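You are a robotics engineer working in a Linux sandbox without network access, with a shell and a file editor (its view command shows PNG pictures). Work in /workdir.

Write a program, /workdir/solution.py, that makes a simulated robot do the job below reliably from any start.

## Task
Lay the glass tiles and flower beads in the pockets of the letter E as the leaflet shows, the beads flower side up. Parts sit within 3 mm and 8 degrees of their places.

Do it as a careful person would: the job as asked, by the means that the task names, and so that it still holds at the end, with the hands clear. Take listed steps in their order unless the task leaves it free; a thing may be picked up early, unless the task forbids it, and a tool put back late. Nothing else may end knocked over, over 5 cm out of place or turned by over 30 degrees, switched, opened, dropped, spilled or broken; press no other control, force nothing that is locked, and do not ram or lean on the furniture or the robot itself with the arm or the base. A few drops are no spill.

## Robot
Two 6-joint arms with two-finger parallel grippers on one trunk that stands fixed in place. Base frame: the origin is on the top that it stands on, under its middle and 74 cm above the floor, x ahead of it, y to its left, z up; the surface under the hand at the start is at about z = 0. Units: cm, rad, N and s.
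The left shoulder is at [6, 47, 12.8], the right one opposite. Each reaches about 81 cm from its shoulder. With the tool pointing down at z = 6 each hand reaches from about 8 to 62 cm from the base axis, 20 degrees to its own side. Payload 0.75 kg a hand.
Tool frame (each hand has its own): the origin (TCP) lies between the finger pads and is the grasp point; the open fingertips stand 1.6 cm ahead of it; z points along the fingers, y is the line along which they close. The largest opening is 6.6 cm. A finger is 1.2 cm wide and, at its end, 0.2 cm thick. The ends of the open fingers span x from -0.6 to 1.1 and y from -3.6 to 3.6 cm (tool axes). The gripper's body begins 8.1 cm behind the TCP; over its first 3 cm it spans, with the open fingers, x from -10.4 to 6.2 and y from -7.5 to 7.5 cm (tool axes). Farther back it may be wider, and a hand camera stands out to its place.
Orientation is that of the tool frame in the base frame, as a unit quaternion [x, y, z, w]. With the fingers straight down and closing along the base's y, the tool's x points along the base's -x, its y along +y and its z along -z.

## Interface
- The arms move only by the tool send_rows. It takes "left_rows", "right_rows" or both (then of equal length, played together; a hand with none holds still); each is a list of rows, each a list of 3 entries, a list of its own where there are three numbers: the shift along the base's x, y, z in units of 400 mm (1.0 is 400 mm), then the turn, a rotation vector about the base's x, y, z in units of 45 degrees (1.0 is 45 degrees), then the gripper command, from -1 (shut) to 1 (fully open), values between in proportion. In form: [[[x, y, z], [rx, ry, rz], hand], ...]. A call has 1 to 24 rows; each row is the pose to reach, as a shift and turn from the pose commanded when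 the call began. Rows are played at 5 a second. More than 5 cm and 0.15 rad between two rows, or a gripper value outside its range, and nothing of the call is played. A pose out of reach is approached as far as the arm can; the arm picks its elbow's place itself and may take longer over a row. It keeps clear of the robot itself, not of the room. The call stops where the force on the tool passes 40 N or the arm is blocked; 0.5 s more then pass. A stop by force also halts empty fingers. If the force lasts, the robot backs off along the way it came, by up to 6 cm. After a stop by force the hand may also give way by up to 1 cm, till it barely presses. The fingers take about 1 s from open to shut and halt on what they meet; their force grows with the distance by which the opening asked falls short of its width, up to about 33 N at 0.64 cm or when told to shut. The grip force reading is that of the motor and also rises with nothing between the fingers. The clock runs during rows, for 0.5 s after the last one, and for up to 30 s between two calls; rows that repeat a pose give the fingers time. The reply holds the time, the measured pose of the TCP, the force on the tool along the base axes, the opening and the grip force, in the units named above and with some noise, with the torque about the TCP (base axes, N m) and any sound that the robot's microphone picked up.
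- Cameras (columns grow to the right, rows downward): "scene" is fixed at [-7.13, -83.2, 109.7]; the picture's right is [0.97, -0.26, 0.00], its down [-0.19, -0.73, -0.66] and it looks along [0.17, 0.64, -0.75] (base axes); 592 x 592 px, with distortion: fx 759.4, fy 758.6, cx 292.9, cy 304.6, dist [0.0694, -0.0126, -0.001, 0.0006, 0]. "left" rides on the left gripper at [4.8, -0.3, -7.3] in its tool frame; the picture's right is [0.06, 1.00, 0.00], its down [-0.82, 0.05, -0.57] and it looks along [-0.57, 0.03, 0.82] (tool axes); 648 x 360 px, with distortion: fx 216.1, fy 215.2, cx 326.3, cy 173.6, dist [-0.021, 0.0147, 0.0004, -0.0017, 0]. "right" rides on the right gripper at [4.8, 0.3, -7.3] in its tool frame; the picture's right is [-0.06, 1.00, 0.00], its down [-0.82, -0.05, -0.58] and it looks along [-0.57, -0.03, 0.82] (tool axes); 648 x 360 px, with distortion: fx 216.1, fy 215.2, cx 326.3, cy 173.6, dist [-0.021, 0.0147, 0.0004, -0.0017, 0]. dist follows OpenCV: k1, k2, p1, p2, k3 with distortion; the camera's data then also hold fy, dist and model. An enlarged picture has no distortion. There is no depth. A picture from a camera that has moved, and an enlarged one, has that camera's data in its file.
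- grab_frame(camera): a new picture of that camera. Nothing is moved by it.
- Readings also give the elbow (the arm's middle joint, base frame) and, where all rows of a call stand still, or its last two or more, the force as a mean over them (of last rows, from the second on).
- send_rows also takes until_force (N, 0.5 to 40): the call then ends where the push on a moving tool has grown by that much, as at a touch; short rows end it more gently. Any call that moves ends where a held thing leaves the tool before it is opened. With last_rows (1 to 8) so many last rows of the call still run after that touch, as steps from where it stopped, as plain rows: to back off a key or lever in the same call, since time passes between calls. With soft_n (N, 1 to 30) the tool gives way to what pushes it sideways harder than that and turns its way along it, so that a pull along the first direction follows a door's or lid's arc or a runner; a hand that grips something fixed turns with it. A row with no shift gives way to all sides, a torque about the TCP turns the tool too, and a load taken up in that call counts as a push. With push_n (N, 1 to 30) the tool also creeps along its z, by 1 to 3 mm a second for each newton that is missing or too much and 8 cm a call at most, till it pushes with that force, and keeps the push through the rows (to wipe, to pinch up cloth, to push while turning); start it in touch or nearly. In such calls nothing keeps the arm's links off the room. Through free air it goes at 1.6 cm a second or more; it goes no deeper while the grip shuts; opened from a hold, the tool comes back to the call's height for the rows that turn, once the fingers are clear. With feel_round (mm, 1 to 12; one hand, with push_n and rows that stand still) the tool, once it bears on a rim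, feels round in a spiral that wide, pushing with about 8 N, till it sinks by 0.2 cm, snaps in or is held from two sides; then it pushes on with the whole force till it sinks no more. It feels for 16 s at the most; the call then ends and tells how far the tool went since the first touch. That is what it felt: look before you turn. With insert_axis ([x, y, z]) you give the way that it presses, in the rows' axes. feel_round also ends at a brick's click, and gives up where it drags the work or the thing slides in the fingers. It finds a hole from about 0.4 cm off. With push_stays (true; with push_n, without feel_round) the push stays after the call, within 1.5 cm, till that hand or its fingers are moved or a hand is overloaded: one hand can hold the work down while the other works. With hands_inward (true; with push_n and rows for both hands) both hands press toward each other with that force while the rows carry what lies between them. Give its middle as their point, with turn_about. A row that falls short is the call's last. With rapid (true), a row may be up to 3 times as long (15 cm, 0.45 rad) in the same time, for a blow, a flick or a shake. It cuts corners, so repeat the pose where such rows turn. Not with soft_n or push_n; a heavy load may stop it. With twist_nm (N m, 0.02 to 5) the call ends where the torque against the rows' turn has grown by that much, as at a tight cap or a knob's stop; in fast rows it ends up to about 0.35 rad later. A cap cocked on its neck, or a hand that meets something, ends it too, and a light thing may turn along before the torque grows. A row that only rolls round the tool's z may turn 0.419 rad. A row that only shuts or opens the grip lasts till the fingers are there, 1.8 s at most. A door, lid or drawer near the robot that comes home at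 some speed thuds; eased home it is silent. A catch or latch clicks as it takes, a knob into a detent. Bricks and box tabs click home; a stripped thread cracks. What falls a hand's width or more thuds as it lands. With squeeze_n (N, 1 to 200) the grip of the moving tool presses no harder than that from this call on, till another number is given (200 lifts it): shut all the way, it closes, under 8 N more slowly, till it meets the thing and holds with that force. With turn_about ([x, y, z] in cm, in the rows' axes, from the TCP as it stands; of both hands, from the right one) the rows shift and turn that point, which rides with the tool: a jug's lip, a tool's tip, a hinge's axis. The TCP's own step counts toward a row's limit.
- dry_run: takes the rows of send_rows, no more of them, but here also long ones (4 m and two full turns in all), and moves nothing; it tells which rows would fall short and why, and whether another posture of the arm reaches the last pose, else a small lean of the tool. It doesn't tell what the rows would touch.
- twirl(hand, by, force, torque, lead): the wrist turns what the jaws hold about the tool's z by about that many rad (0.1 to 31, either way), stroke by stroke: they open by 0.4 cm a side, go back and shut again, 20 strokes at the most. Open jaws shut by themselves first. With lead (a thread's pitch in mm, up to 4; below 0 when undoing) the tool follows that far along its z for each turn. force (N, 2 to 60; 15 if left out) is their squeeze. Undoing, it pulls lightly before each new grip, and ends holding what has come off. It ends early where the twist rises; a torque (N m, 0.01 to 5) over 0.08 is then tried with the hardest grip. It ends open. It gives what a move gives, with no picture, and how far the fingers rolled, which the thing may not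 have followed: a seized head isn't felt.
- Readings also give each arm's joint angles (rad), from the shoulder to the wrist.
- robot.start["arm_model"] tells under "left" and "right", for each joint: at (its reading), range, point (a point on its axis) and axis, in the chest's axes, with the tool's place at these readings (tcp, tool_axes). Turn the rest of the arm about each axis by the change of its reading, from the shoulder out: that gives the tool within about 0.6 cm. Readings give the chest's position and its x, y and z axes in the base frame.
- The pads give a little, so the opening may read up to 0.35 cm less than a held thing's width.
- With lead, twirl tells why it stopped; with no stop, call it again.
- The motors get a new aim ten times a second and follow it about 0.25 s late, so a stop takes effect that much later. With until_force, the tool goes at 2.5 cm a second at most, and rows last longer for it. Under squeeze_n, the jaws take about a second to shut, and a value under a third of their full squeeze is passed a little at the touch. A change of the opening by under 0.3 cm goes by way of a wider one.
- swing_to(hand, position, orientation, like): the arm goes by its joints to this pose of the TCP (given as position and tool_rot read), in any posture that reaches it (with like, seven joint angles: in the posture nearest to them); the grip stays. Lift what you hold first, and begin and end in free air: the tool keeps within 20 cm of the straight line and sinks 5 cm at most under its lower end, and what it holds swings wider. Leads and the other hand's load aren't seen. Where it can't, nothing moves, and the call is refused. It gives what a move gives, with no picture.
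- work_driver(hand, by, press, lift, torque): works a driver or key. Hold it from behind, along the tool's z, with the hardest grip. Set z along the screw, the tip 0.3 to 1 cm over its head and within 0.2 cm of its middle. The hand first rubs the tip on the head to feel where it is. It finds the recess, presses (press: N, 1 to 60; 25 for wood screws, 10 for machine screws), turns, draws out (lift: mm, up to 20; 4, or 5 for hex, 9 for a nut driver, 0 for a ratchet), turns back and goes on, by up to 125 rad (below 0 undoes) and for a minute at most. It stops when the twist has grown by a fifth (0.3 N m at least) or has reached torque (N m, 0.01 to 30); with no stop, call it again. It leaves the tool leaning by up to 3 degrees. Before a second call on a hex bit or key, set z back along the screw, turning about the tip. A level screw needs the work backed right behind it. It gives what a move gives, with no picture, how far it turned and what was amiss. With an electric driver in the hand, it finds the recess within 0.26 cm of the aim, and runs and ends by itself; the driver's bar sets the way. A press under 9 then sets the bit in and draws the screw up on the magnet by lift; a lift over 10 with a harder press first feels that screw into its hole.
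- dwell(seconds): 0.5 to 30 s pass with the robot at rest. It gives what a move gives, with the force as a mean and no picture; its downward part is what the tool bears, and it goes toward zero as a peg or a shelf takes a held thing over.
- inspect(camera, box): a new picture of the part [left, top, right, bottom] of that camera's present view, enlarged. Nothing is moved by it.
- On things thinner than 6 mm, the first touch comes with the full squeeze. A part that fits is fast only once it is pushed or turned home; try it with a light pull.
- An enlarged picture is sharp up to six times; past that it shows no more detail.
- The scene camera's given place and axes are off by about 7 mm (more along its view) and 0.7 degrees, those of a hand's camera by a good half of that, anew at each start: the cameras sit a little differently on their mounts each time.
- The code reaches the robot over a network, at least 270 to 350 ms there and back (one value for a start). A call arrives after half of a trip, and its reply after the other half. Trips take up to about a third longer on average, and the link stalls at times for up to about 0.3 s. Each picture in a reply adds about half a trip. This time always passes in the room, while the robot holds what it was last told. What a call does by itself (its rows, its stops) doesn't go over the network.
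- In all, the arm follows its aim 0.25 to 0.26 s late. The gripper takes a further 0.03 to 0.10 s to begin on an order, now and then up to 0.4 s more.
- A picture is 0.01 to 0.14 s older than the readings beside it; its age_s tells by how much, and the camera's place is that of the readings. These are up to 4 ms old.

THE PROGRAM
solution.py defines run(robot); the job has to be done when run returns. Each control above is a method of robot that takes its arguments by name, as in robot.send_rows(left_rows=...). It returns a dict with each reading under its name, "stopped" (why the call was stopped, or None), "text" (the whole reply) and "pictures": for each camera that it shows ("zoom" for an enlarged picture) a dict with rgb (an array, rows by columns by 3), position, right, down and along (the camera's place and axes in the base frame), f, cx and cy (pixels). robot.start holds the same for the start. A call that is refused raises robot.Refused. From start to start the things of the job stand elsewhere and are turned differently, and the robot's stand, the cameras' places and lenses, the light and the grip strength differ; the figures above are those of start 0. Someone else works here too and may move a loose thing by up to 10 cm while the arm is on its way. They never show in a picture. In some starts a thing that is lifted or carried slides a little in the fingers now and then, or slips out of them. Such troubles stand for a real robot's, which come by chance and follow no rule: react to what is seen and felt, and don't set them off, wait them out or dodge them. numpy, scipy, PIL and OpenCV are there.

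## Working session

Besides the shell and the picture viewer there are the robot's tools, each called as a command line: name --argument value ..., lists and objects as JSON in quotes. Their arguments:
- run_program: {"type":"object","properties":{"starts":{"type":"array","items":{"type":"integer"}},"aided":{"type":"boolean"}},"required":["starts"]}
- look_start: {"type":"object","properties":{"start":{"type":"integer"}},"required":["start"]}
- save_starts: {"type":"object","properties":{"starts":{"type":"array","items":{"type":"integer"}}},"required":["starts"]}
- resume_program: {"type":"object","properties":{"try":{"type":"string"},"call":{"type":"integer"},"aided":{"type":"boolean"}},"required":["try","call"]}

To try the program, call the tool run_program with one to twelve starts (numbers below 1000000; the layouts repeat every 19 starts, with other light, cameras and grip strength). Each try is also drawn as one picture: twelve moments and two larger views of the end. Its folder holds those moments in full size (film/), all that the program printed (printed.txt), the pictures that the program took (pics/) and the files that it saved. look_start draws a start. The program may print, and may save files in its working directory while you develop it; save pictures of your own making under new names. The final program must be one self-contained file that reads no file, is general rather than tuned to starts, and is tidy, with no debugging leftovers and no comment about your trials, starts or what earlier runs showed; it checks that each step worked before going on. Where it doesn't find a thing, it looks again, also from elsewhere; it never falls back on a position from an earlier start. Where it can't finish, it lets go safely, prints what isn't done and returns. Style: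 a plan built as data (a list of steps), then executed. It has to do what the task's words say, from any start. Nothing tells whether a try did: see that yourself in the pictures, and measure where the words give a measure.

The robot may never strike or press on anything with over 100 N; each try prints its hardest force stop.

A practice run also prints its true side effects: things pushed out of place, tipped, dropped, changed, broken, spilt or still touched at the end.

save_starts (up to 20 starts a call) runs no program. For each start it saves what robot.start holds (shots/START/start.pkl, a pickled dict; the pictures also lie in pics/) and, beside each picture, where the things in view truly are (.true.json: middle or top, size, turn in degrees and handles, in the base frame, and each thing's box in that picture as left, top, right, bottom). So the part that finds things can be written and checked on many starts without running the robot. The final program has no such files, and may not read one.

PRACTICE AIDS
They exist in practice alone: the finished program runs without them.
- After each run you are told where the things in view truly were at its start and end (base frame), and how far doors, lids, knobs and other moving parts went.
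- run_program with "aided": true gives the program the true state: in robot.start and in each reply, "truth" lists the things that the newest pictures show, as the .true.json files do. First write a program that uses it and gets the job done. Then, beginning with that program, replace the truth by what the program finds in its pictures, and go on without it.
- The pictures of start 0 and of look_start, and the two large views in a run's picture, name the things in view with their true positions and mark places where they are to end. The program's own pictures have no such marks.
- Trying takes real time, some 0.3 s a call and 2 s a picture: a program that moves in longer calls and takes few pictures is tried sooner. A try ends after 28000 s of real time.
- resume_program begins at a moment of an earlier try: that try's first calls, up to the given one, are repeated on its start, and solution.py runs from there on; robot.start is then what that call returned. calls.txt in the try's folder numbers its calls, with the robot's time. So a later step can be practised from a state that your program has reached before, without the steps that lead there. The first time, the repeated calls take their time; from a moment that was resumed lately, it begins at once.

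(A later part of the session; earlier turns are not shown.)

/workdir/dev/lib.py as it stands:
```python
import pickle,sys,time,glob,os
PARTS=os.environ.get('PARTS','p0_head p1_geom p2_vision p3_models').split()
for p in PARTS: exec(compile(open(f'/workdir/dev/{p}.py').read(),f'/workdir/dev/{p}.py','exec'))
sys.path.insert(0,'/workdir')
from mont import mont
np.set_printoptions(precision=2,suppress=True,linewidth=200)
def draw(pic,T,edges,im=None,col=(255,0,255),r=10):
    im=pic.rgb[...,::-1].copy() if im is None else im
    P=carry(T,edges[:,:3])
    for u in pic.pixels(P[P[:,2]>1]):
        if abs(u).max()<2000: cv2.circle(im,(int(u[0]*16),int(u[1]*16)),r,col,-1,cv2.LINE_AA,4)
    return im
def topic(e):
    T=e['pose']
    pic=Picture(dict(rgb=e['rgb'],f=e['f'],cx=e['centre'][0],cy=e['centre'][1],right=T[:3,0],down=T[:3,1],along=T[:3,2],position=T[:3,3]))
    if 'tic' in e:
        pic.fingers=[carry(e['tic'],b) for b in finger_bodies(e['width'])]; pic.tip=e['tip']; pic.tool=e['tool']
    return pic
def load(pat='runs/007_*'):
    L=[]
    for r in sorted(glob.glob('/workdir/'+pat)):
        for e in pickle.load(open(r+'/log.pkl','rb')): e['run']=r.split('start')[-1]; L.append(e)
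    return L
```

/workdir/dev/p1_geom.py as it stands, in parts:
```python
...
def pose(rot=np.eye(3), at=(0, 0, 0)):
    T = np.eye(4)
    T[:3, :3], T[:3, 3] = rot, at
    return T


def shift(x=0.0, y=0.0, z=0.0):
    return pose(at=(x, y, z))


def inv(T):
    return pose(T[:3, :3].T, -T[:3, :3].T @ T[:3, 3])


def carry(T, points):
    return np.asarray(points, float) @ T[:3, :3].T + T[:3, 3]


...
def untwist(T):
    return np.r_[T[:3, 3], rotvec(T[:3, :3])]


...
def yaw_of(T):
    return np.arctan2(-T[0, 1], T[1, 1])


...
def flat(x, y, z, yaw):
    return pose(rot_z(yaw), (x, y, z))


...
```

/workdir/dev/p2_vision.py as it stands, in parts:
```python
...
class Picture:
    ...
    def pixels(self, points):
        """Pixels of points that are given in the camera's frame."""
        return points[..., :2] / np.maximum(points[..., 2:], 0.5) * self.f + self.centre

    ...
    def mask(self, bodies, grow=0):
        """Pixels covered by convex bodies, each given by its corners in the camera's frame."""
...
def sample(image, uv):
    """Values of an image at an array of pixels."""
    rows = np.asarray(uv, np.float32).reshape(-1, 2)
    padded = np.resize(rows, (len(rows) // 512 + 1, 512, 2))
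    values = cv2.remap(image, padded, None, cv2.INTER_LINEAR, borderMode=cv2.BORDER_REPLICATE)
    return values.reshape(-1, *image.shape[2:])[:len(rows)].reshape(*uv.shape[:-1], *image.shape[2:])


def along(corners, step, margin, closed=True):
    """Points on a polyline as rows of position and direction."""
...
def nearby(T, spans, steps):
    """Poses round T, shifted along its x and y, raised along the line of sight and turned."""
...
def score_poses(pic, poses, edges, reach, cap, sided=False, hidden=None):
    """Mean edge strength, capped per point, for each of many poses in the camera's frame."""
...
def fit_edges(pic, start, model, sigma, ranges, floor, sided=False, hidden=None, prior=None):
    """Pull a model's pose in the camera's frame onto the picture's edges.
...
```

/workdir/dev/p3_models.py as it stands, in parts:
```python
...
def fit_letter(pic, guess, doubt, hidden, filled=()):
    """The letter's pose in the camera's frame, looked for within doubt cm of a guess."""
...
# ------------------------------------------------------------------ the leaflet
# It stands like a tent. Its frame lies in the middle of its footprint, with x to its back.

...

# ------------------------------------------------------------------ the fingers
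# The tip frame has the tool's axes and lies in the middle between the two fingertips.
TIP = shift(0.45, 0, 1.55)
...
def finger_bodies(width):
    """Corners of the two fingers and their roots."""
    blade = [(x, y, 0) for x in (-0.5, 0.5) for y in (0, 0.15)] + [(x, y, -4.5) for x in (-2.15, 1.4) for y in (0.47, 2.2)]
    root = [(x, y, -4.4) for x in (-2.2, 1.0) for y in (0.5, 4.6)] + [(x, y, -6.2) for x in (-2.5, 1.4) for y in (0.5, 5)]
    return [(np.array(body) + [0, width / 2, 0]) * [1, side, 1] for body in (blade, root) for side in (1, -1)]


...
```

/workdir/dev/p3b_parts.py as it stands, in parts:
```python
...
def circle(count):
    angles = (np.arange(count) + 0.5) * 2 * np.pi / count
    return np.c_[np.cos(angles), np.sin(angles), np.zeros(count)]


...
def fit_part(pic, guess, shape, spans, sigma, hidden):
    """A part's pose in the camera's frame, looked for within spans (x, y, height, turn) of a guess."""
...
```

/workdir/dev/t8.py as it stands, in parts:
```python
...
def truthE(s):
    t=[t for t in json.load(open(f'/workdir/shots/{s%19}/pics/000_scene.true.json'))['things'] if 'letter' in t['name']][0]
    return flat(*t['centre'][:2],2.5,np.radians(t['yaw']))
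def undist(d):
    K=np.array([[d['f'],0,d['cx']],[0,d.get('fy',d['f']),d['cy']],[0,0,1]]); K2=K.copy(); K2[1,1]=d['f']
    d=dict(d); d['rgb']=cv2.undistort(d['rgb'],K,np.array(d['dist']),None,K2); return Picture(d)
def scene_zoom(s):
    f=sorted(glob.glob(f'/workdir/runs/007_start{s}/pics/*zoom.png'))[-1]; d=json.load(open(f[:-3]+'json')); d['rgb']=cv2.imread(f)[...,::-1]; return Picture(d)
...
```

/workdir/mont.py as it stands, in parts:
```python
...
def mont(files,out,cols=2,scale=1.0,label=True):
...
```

View /workdir/pics/v.png

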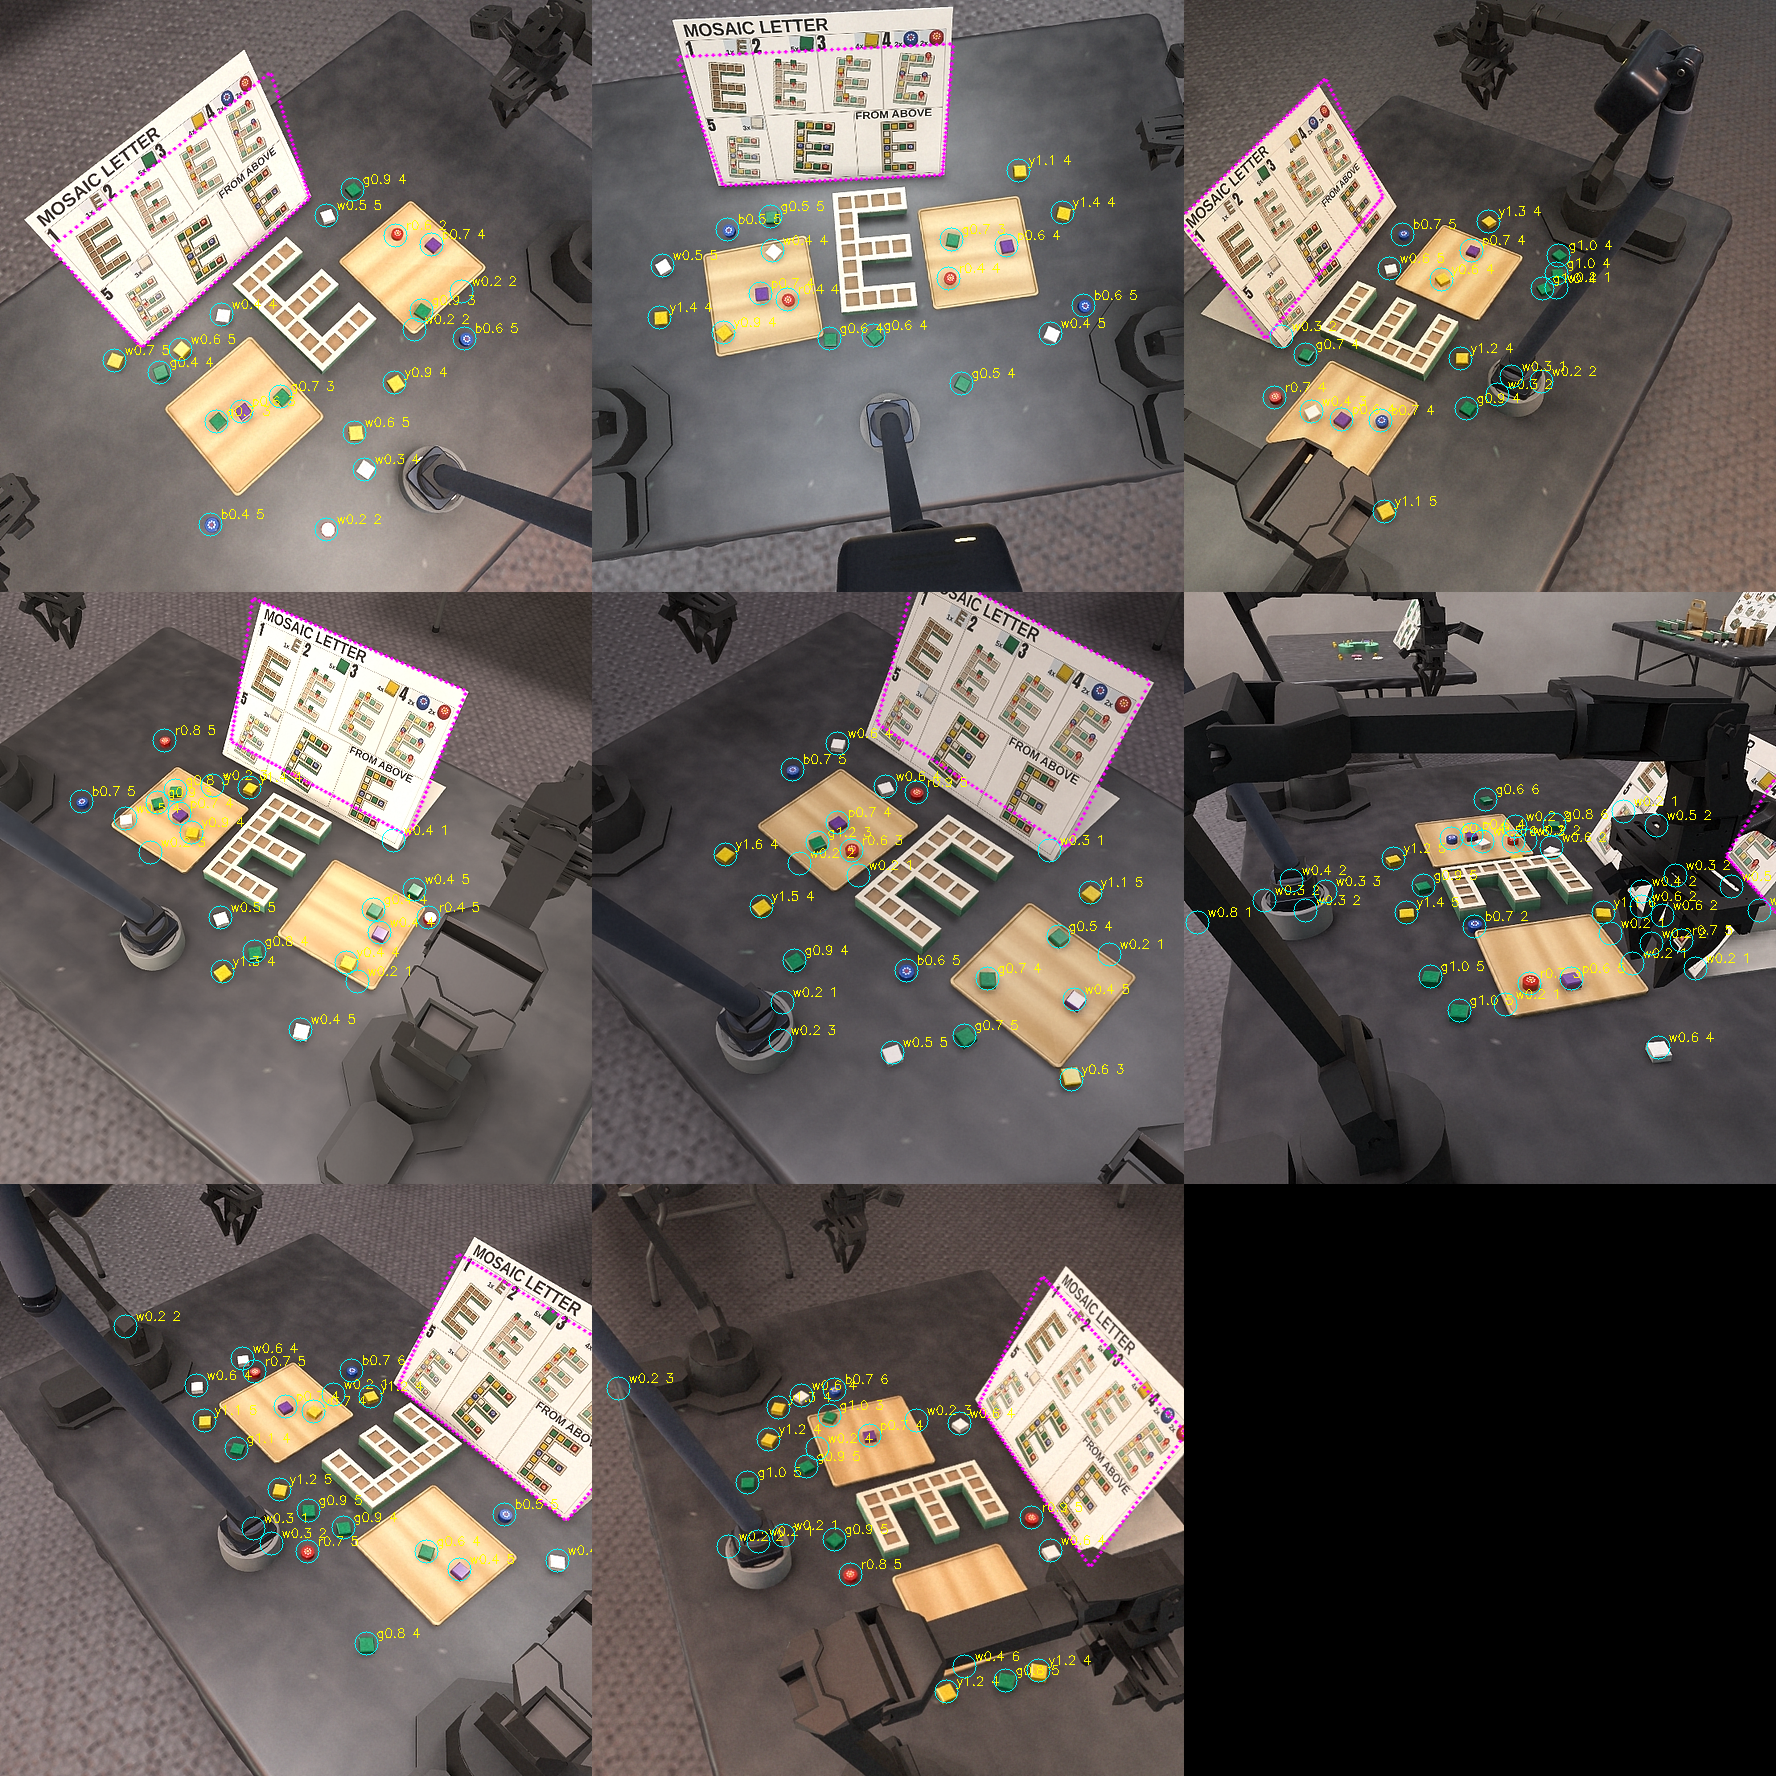

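```bash
cd /workdir; cat > dev/t11.py <<'EOF'
__name__='x'
exec(open('/workdir/dev/t8.py').read())
for s,x,y,yaw in ((1,57.6,-.2,3),(4,55.1,3.1,-5),(5,54,-8,3),(9,51.5,-1,0),(12,61.7,10,2),(17,58,-8.7,-1),(30,58,1.5,-1)):
    pic=scene_zoom(s); hid=np.zeros(pic.rgb.shape[:2],np.uint8); E=truthE(s)
    best=[]
    for ln in (28.2,29,29.7,30.5,32):
      for lean in (18,21,24,27,30,33):
        F=np.array([(0,21,0),(0,-21,0),(ln*np.sin(np.radians(lean)),-21,ln*np.cos(np.radians(lean))),(ln*np.sin(np.radians(lean)),21,ln*np.cos(np.radians(lean)))]); ed=along(F,1,1)
        G=inv(pic.pose)@flat(x-9.65,y,0,np.radians(yaw)); P=nearby(G,(3,3,0,.07),(.5,.5,1,.017))[0]
        sc=score_poses(pic,P,ed[::3],3,.5,True)
        g=fit_edges(pic,P[np.argmax(sc)],lambda T:ed,[3,3,1,.012,.012,.1],(5,4,3,2),.1,True)
        best.append((round(g.score,2),ln,lean,untwist(pic.pose@g.pose)*[1,1,1,57,57,57]))
    best.sort(key=lambda b:-b[0]); print(s,E[:2,3],*best[:3],sep='\n   ')
EOF
python3 dev/t11.py
```

```text
1
   [30.4 -3.8]
   (np.float64(0.93), 29.7, 30, array([48.01, -0.69,  0.24,  0.26,  1.81,  3.38]))
   (np.float64(0.93), 29.7, 33, array([48.05, -0.75,  0.1 ,  0.06, -0.85,  3.17]))
   (np.float64(0.92), 30.5, 30, array([48.43, -0.8 , -0.87, -0.32, -0.17,  2.97]))
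4
   [30.7 -1.6]
   (np.float64(0.9), 30.5, 27, array([45.1 ,  3.76,  0.54,  0.01,  1.73, -5.18]))
   (np.float64(0.9), 30.5, 30, array([45.13,  3.77,  0.46, -0.02, -1.09, -5.11]))
   (np.float64(0.89), 29.7, 30, array([44.69,  3.77,  1.45, -0.21,  1.32, -5.31]))
5
   [26.8 -0.2]
   (np.float64(0.95), 30.5, 30, array([43.66, -9.7 , -2.68, -0.16, -0.2 ,  2.55]))
   (np.float64(0.95), 30.5, 33, array([43.75, -9.85, -2.84, -0.17, -2.85,  2.43]))
   (np.float64(0.94), 29.7, 30, array([42.21, -8.28, -0.32,  1.02,  0.81,  3.51]))
9
   [26.6 -3.9]
   (np.float64(0.91), 30.5, 30, array([40.87, -0.3 , -2.19,  0.68, -0.  ,  1.55]))
   (np.float64(0.88), 29.7, 30, array([39.51, -1.11, -0.19, -0.85,  1.15, -0.07]))
   (np.float64(0.87), 29.7, 33, array([39.59, -0.89, -0.38, -0.49, -0.55,  0.48]))
12
   [35.7  0.7]
   (np.float64(0.91), 30.5, 30, array([51.28, 11.14, -1.64,  0.66,  0.  ,  1.32]))
   (np.float64(0.88), 29.7, 30, array([49.79, 10.12,  0.34, -0.9 ,  1.  , -0.15]))
   (np.float64(0.86), 30.5, 33, array([51.38, 11.28, -1.81,  0.76, -1.97,  1.61]))
17
   [30.8 -1.6]
   (np.float64(0.91), 30.5, 30, array([47.9 , -8.09,  0.95,  0.09, -0.43, -0.58]))
   (np.float64(0.89), 30.5, 27, array([47.65, -8.77,  1.23,  0.89,  0.34,  0.13]))
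   (np.float64(0.79), 28.2, 30, array([48.6 , -7.5 ,  0.11, -0.15, -0.32, -0.75]))
30
   [30.  0.]
   (np.float64(0.93), 30.5, 30, array([48.8 ,  2.78, -0.2 ,  0.83, -0.25,  0.62]))
   (np.float64(0.92), 29.7, 30, array([47.54,  1.11,  2.07, -0.34,  0.58, -0.25]))
   (np.float64(0.9), 30.5, 27, array([48.7 ,  2.59, -0.02,  0.69,  2.38,  0.47]))
```

```bash
cd /workdir; python3 - <<'EOF'
s=open('dev/p3_models.py').read()
a=s.index("# It stands like a tent"); b=s.index("# ------------------------------------------------------------------ the fingers")
s=s[:a]+'''# It leans back on a prop. Its frame lies in the middle of its front edge, with x to its back.

LEAFLET_HALF, LEAFLET_DEEP, LEAFLET_HIGH, LEAFLET_RUN = 21.0, 19.3, 26.4, 15.25
LEAFLET = np.array([(0, 1, 0), (0, -1, 0), (LEAFLET_RUN, -1, LEAFLET_HIGH), (LEAFLET_RUN, 1, LEAFLET_HIGH),
                    (LEAFLET_DEEP, 1, 0), (LEAFLET_DEEP, -1, 0)]) * [1, LEAFLET_HALF, 1]


def fit_leaflet(pic, guess, doubt, hidden):
    """The leaflet's pose in the camera's frame, looked for within doubt cm of a guess."""
    edges, per_cm = along(LEAFLET[:4], 0.7, 0.5), pic.f / np.linalg.norm(guess[:3, 3])
    poses = nearby(guess, (doubt, doubt, 0, doubt / 50), (1.2, 1.5, 1, 0.05))[0]
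    scores, fits = score_poses(pic, poses, edges[::3], per_cm, 0.6, True, hidden), []
    ranges = [max(least, r * per_cm) for least, r in ((4, 1.8), (3, 1.0), (3, 0.5), (2, 0), (2, 0))]
    for _ in range(5):
        start = poses[np.argmax(scores)]
        scores[np.linalg.norm(poses[:, :3, 3] - start[:3, 3], axis=1) < 2.5] = -1
        fits.append(fit_edges(pic, start, lambda T: edges, [3, 3, 0.2, 0.01, 0.01, 0.1], ranges, 0.1, True, hidden))
    return max(fits, key=lambda fit: fit.found * fit.share)


'''+s[b:]
open('dev/p3_models.py','w').write(s)
EOF
cat > dev/t9.py <<'EOF'
__name__='x'
exec(open('/workdir/dev/t8.py').read())
for s in range(19):
    st=pickle.load(open(f'shots/{s}/start.pkl','rb')); E=truthE(s); out=[]
    for c in ('scene','left','right','parked'):
        if c=='parked':
            if s not in (1,4,5,9,12,15,17): continue
            pic=scene_zoom(s)
        else: pic=undist(st['pictures'][c])
        if c in('left','right'):
            tool=pose(Rotation.from_quat(st[c+'_tool_rot']).as_matrix(),st[c+'_position']); pic.fingers=[carry(inv(pic.pose)@tool@TIP,b) for b in finger_bodies(6.6)]
        hid=pic.mask(pic.fingers,3)
        f=fit_letter(pic,inv(pic.pose)@E,3.0,hid)
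        if f.share<.5: continue
        if pic.fingers: pic.pose=E@inv(f.pose)
        else: pic.pose=shift(*(E-pic.pose@f.pose)[:3,3])@pic.pose
        g=fit_leaflet(pic,inv(pic.pose)@flat(E[0,3]+18,E[1,3],0,0),20,hid); T=pic.pose@g.pose
        out.append('%s %3d %.2f (%4.1f %5.1f %3.0f)'%(c[0],g.found,g.share,*T[:2,3],np.degrees(yaw_of(T))))
    print(s,' | '.join(out))
EOF
python3 dev/t9.py
```

```text
0 s 108 0.65 (50.2   3.3   3) | l  71 0.91 (50.4   3.3   2) | r  64 0.93 (50.2   2.8   3)
1 s 184 0.89 (49.7  -0.3   3) | l  58 0.91 (49.9   0.1   3) | r  62 0.91 (49.9  -0.3   3) | p 204 0.99 (44.6   1.2   3)
2 s 126 0.61 (57.4   1.0   0) | l  57 0.90 (57.3   0.7   1)
3 s 154 0.84 (54.6  18.0  -2) | l  67 0.92 (54.5  18.6  -0) | r  41 0.84 (54.5  18.2  -0)
4 s 166 0.81 (45.7   4.3  -5) | l  54 0.92 (45.9   4.7  -5) | r  44 0.73 (45.8   4.3  -5) | p 206 1.00 (45.7   4.3  -5)
5 s 128 0.64 (42.6  -8.6   3) | l  61 0.92 (43.2  -8.1   3) | r 102 0.69 (43.0  -8.3   4) | p 198 1.00 (43.3  -9.0   3)
6 s 165 0.80 (49.7  -1.1  -7) | l  67 0.84 (53.9   6.0 -13) | r  73 0.62 (50.0  -1.2  -8)
7 s 166 0.86 (55.1   3.2  -2) | l  64 0.89 (55.0   3.7  -2) | r  65 0.90 (55.0   3.3  -2)
8 s 189 0.92 (48.9  16.0   4) | l  59 0.91 (49.1  16.2   3) | r  56 1.00 (49.1  15.8   3)
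9 s 178 0.86 (41.5  -1.5   1) | l  41 0.49 (49.6 -10.9  20) | r  38 0.84 (41.1  10.2   1) | p 206 1.00 (41.5  -1.4   1)
10 s 132 0.86 (53.2  17.4   3) | l  66 0.94 (53.1  18.1   4) | r  63 0.93 (53.1  18.0   4)
11 s 142 0.79 (49.8   1.6   0) | l  68 0.93 (49.4   2.1  -0) | r  66 0.92 (49.5   1.8  -0)
12 s 140 0.76 (52.3  11.7   1) | l  45 0.59 (52.1  16.3   1) | r  29 1.00 (52.1  11.6   1) | p 182 1.00 (52.3  11.8   1)
13 s 185 0.90 (45.5   9.5   0) | l  97 1.00 (45.0   9.9   1) | r  64 0.93 (45.1   9.8   1)
14 s 101 0.74 (49.6  -1.6  -6) | l  66 0.96 (49.8  -1.3  -6) | r  64 1.00 (49.8  -1.5  -6)
15 s 165 0.99 (53.0  -7.2  -4) | l  60 0.91 (52.9  -7.7  -4) | r  72 0.91 (52.8  -8.2  -5) | p  77 0.48 (52.9  -7.3  -4)
16 s 164 0.85 (39.8   8.3   4) | l  49 0.89 (39.6   8.3   3) | r 110 0.78 (39.7   8.0   3)
17 s 139 0.92 (45.2  -8.2  -1) | l  75 0.88 (44.8  -8.8  -0) | r  72 1.00 (44.5  -8.9   0) | p 138 0.93 (45.2  -8.2  -1)
18 s 123 0.93 (56.0   2.6   1) | l  66 0.92 (56.2   2.5   0) | r  60 0.91 (56.2   2.3  -0)
```

```bash
cd /workdir; cat > dev/t12.py <<'EOF'
__name__='x'
exec(open('/workdir/dev/t8.py').read())
L=load()
for e in L:
    if e['tag'] not in ('first','pre') or 'bead' not in e['truth']['name']: continue
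    pic=topic(e); t=e['truth']; c=np.array(t['centre']); G=inv(pic.pose)@flat(c[0],c[1],c[2]-.6,np.radians(t['yaw'])); hid=pic.mask(pic.fingers,3)
    f=fit_part(pic,G,BEAD,(1,1,.5,.1),[1,1,.5,.003,.003,1e-4],hid)
    ring=circle(64); v=sample(pic.log,pic.pixels(carry(f.pose,ring*.48+[0,0,1.2]))).mean(1); z=(v*np.exp(8j*np.arctan2(ring[:,1],ring[:,0]))).mean()
    print('%.2f %.0f'%(abs(z),np.degrees(np.angle(z))/8),end=' | ')
print()
# leaflet drawings, rectified from the start pictures; mast overlay
ims=[]
for s in range(19):
    st=pickle.load(open(f'shots/{s}/start.pkl','rb')); E=truthE(s); pic=undist(st['pictures']['scene'])
    if s in (0,5,10,15,17,4):
        im=pic.rgb[...,::-1].copy()
        for r,a,b in ((4.4,(0,0,0),(0,0,4)),(2,(0,0,8),(-22,0,55))):
            for k in np.linspace(0,1,6):
                c=np.array(a)*(1-k)+np.array(b)*k; draw(pic,inv(pic.pose),circle(24)*r+c,im,r=12)
        for y in (-47,47): draw(pic,inv(pic.pose),np.vstack([circle(48)*11+[6,y,0],circle(48)*7+[6,y,8]]),im,(0,255,0),12)
        ims.append(im)
mont(ims,'pics/v.png',3,.9)
EOF
python3 dev/t12.py; grep -l leaflet runs/00*/printed.txt; ls runs/004_start4/pics | head -50 | tr '\n' ' '
```

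```text
0.09 -0 | 0.16 0 | 0.09 -1 | 0.18 -1 | 0.08 -1 | 0.18 -0 | 0.11 0 | 0.13 0 | 0.11 -0 | 0.14 -0 | 0.09 0 | 0.20 0 | 0.08 -0 | 0.11 -0 | 0.12 1 | 0.17 0 | 0.13 -0 | 0.18 -0 | 0.12 0 | 0.16 -0 | 0.11 -0 | 0.00 21 | 0.11 0 | 0.16 0 | 
000_left.json 000_left.png 000_right.json 000_right.png 000_scene.json 000_scene.png 003_zoom.json 003_zoom.png 006_zoom.json 006_zoom.png 008_zoom.json 008_zoom.png 011_zoom.json 011_zoom.png 013_zoom.json 013_zoom.png 016_zoom.json 016_zoom.png 018_zoom.json 018_zoom.png 021_zoom.json 021_zoom.png 023_zoom.json 023_zoom.png 026_zoom.json 026_zoom.png 032_zoom.json 032_zoom.png 038_zoom.json 038_zoom.png 044_zoom.json 044_zoom.png 050_zoom.json 050_zoom.png 056_zoom.json 056_zoom.png 062_zoom.json 062_zoom.png 068_zoom.json 068_zoom.png 074_zoom.json 074_zoom.png 080_zoom.json 080_zoom.png 086_zoom.json 086_zoom.png 092_zoom.json 092_zoom.png 098_zoom.json 098_zoom.png 
```

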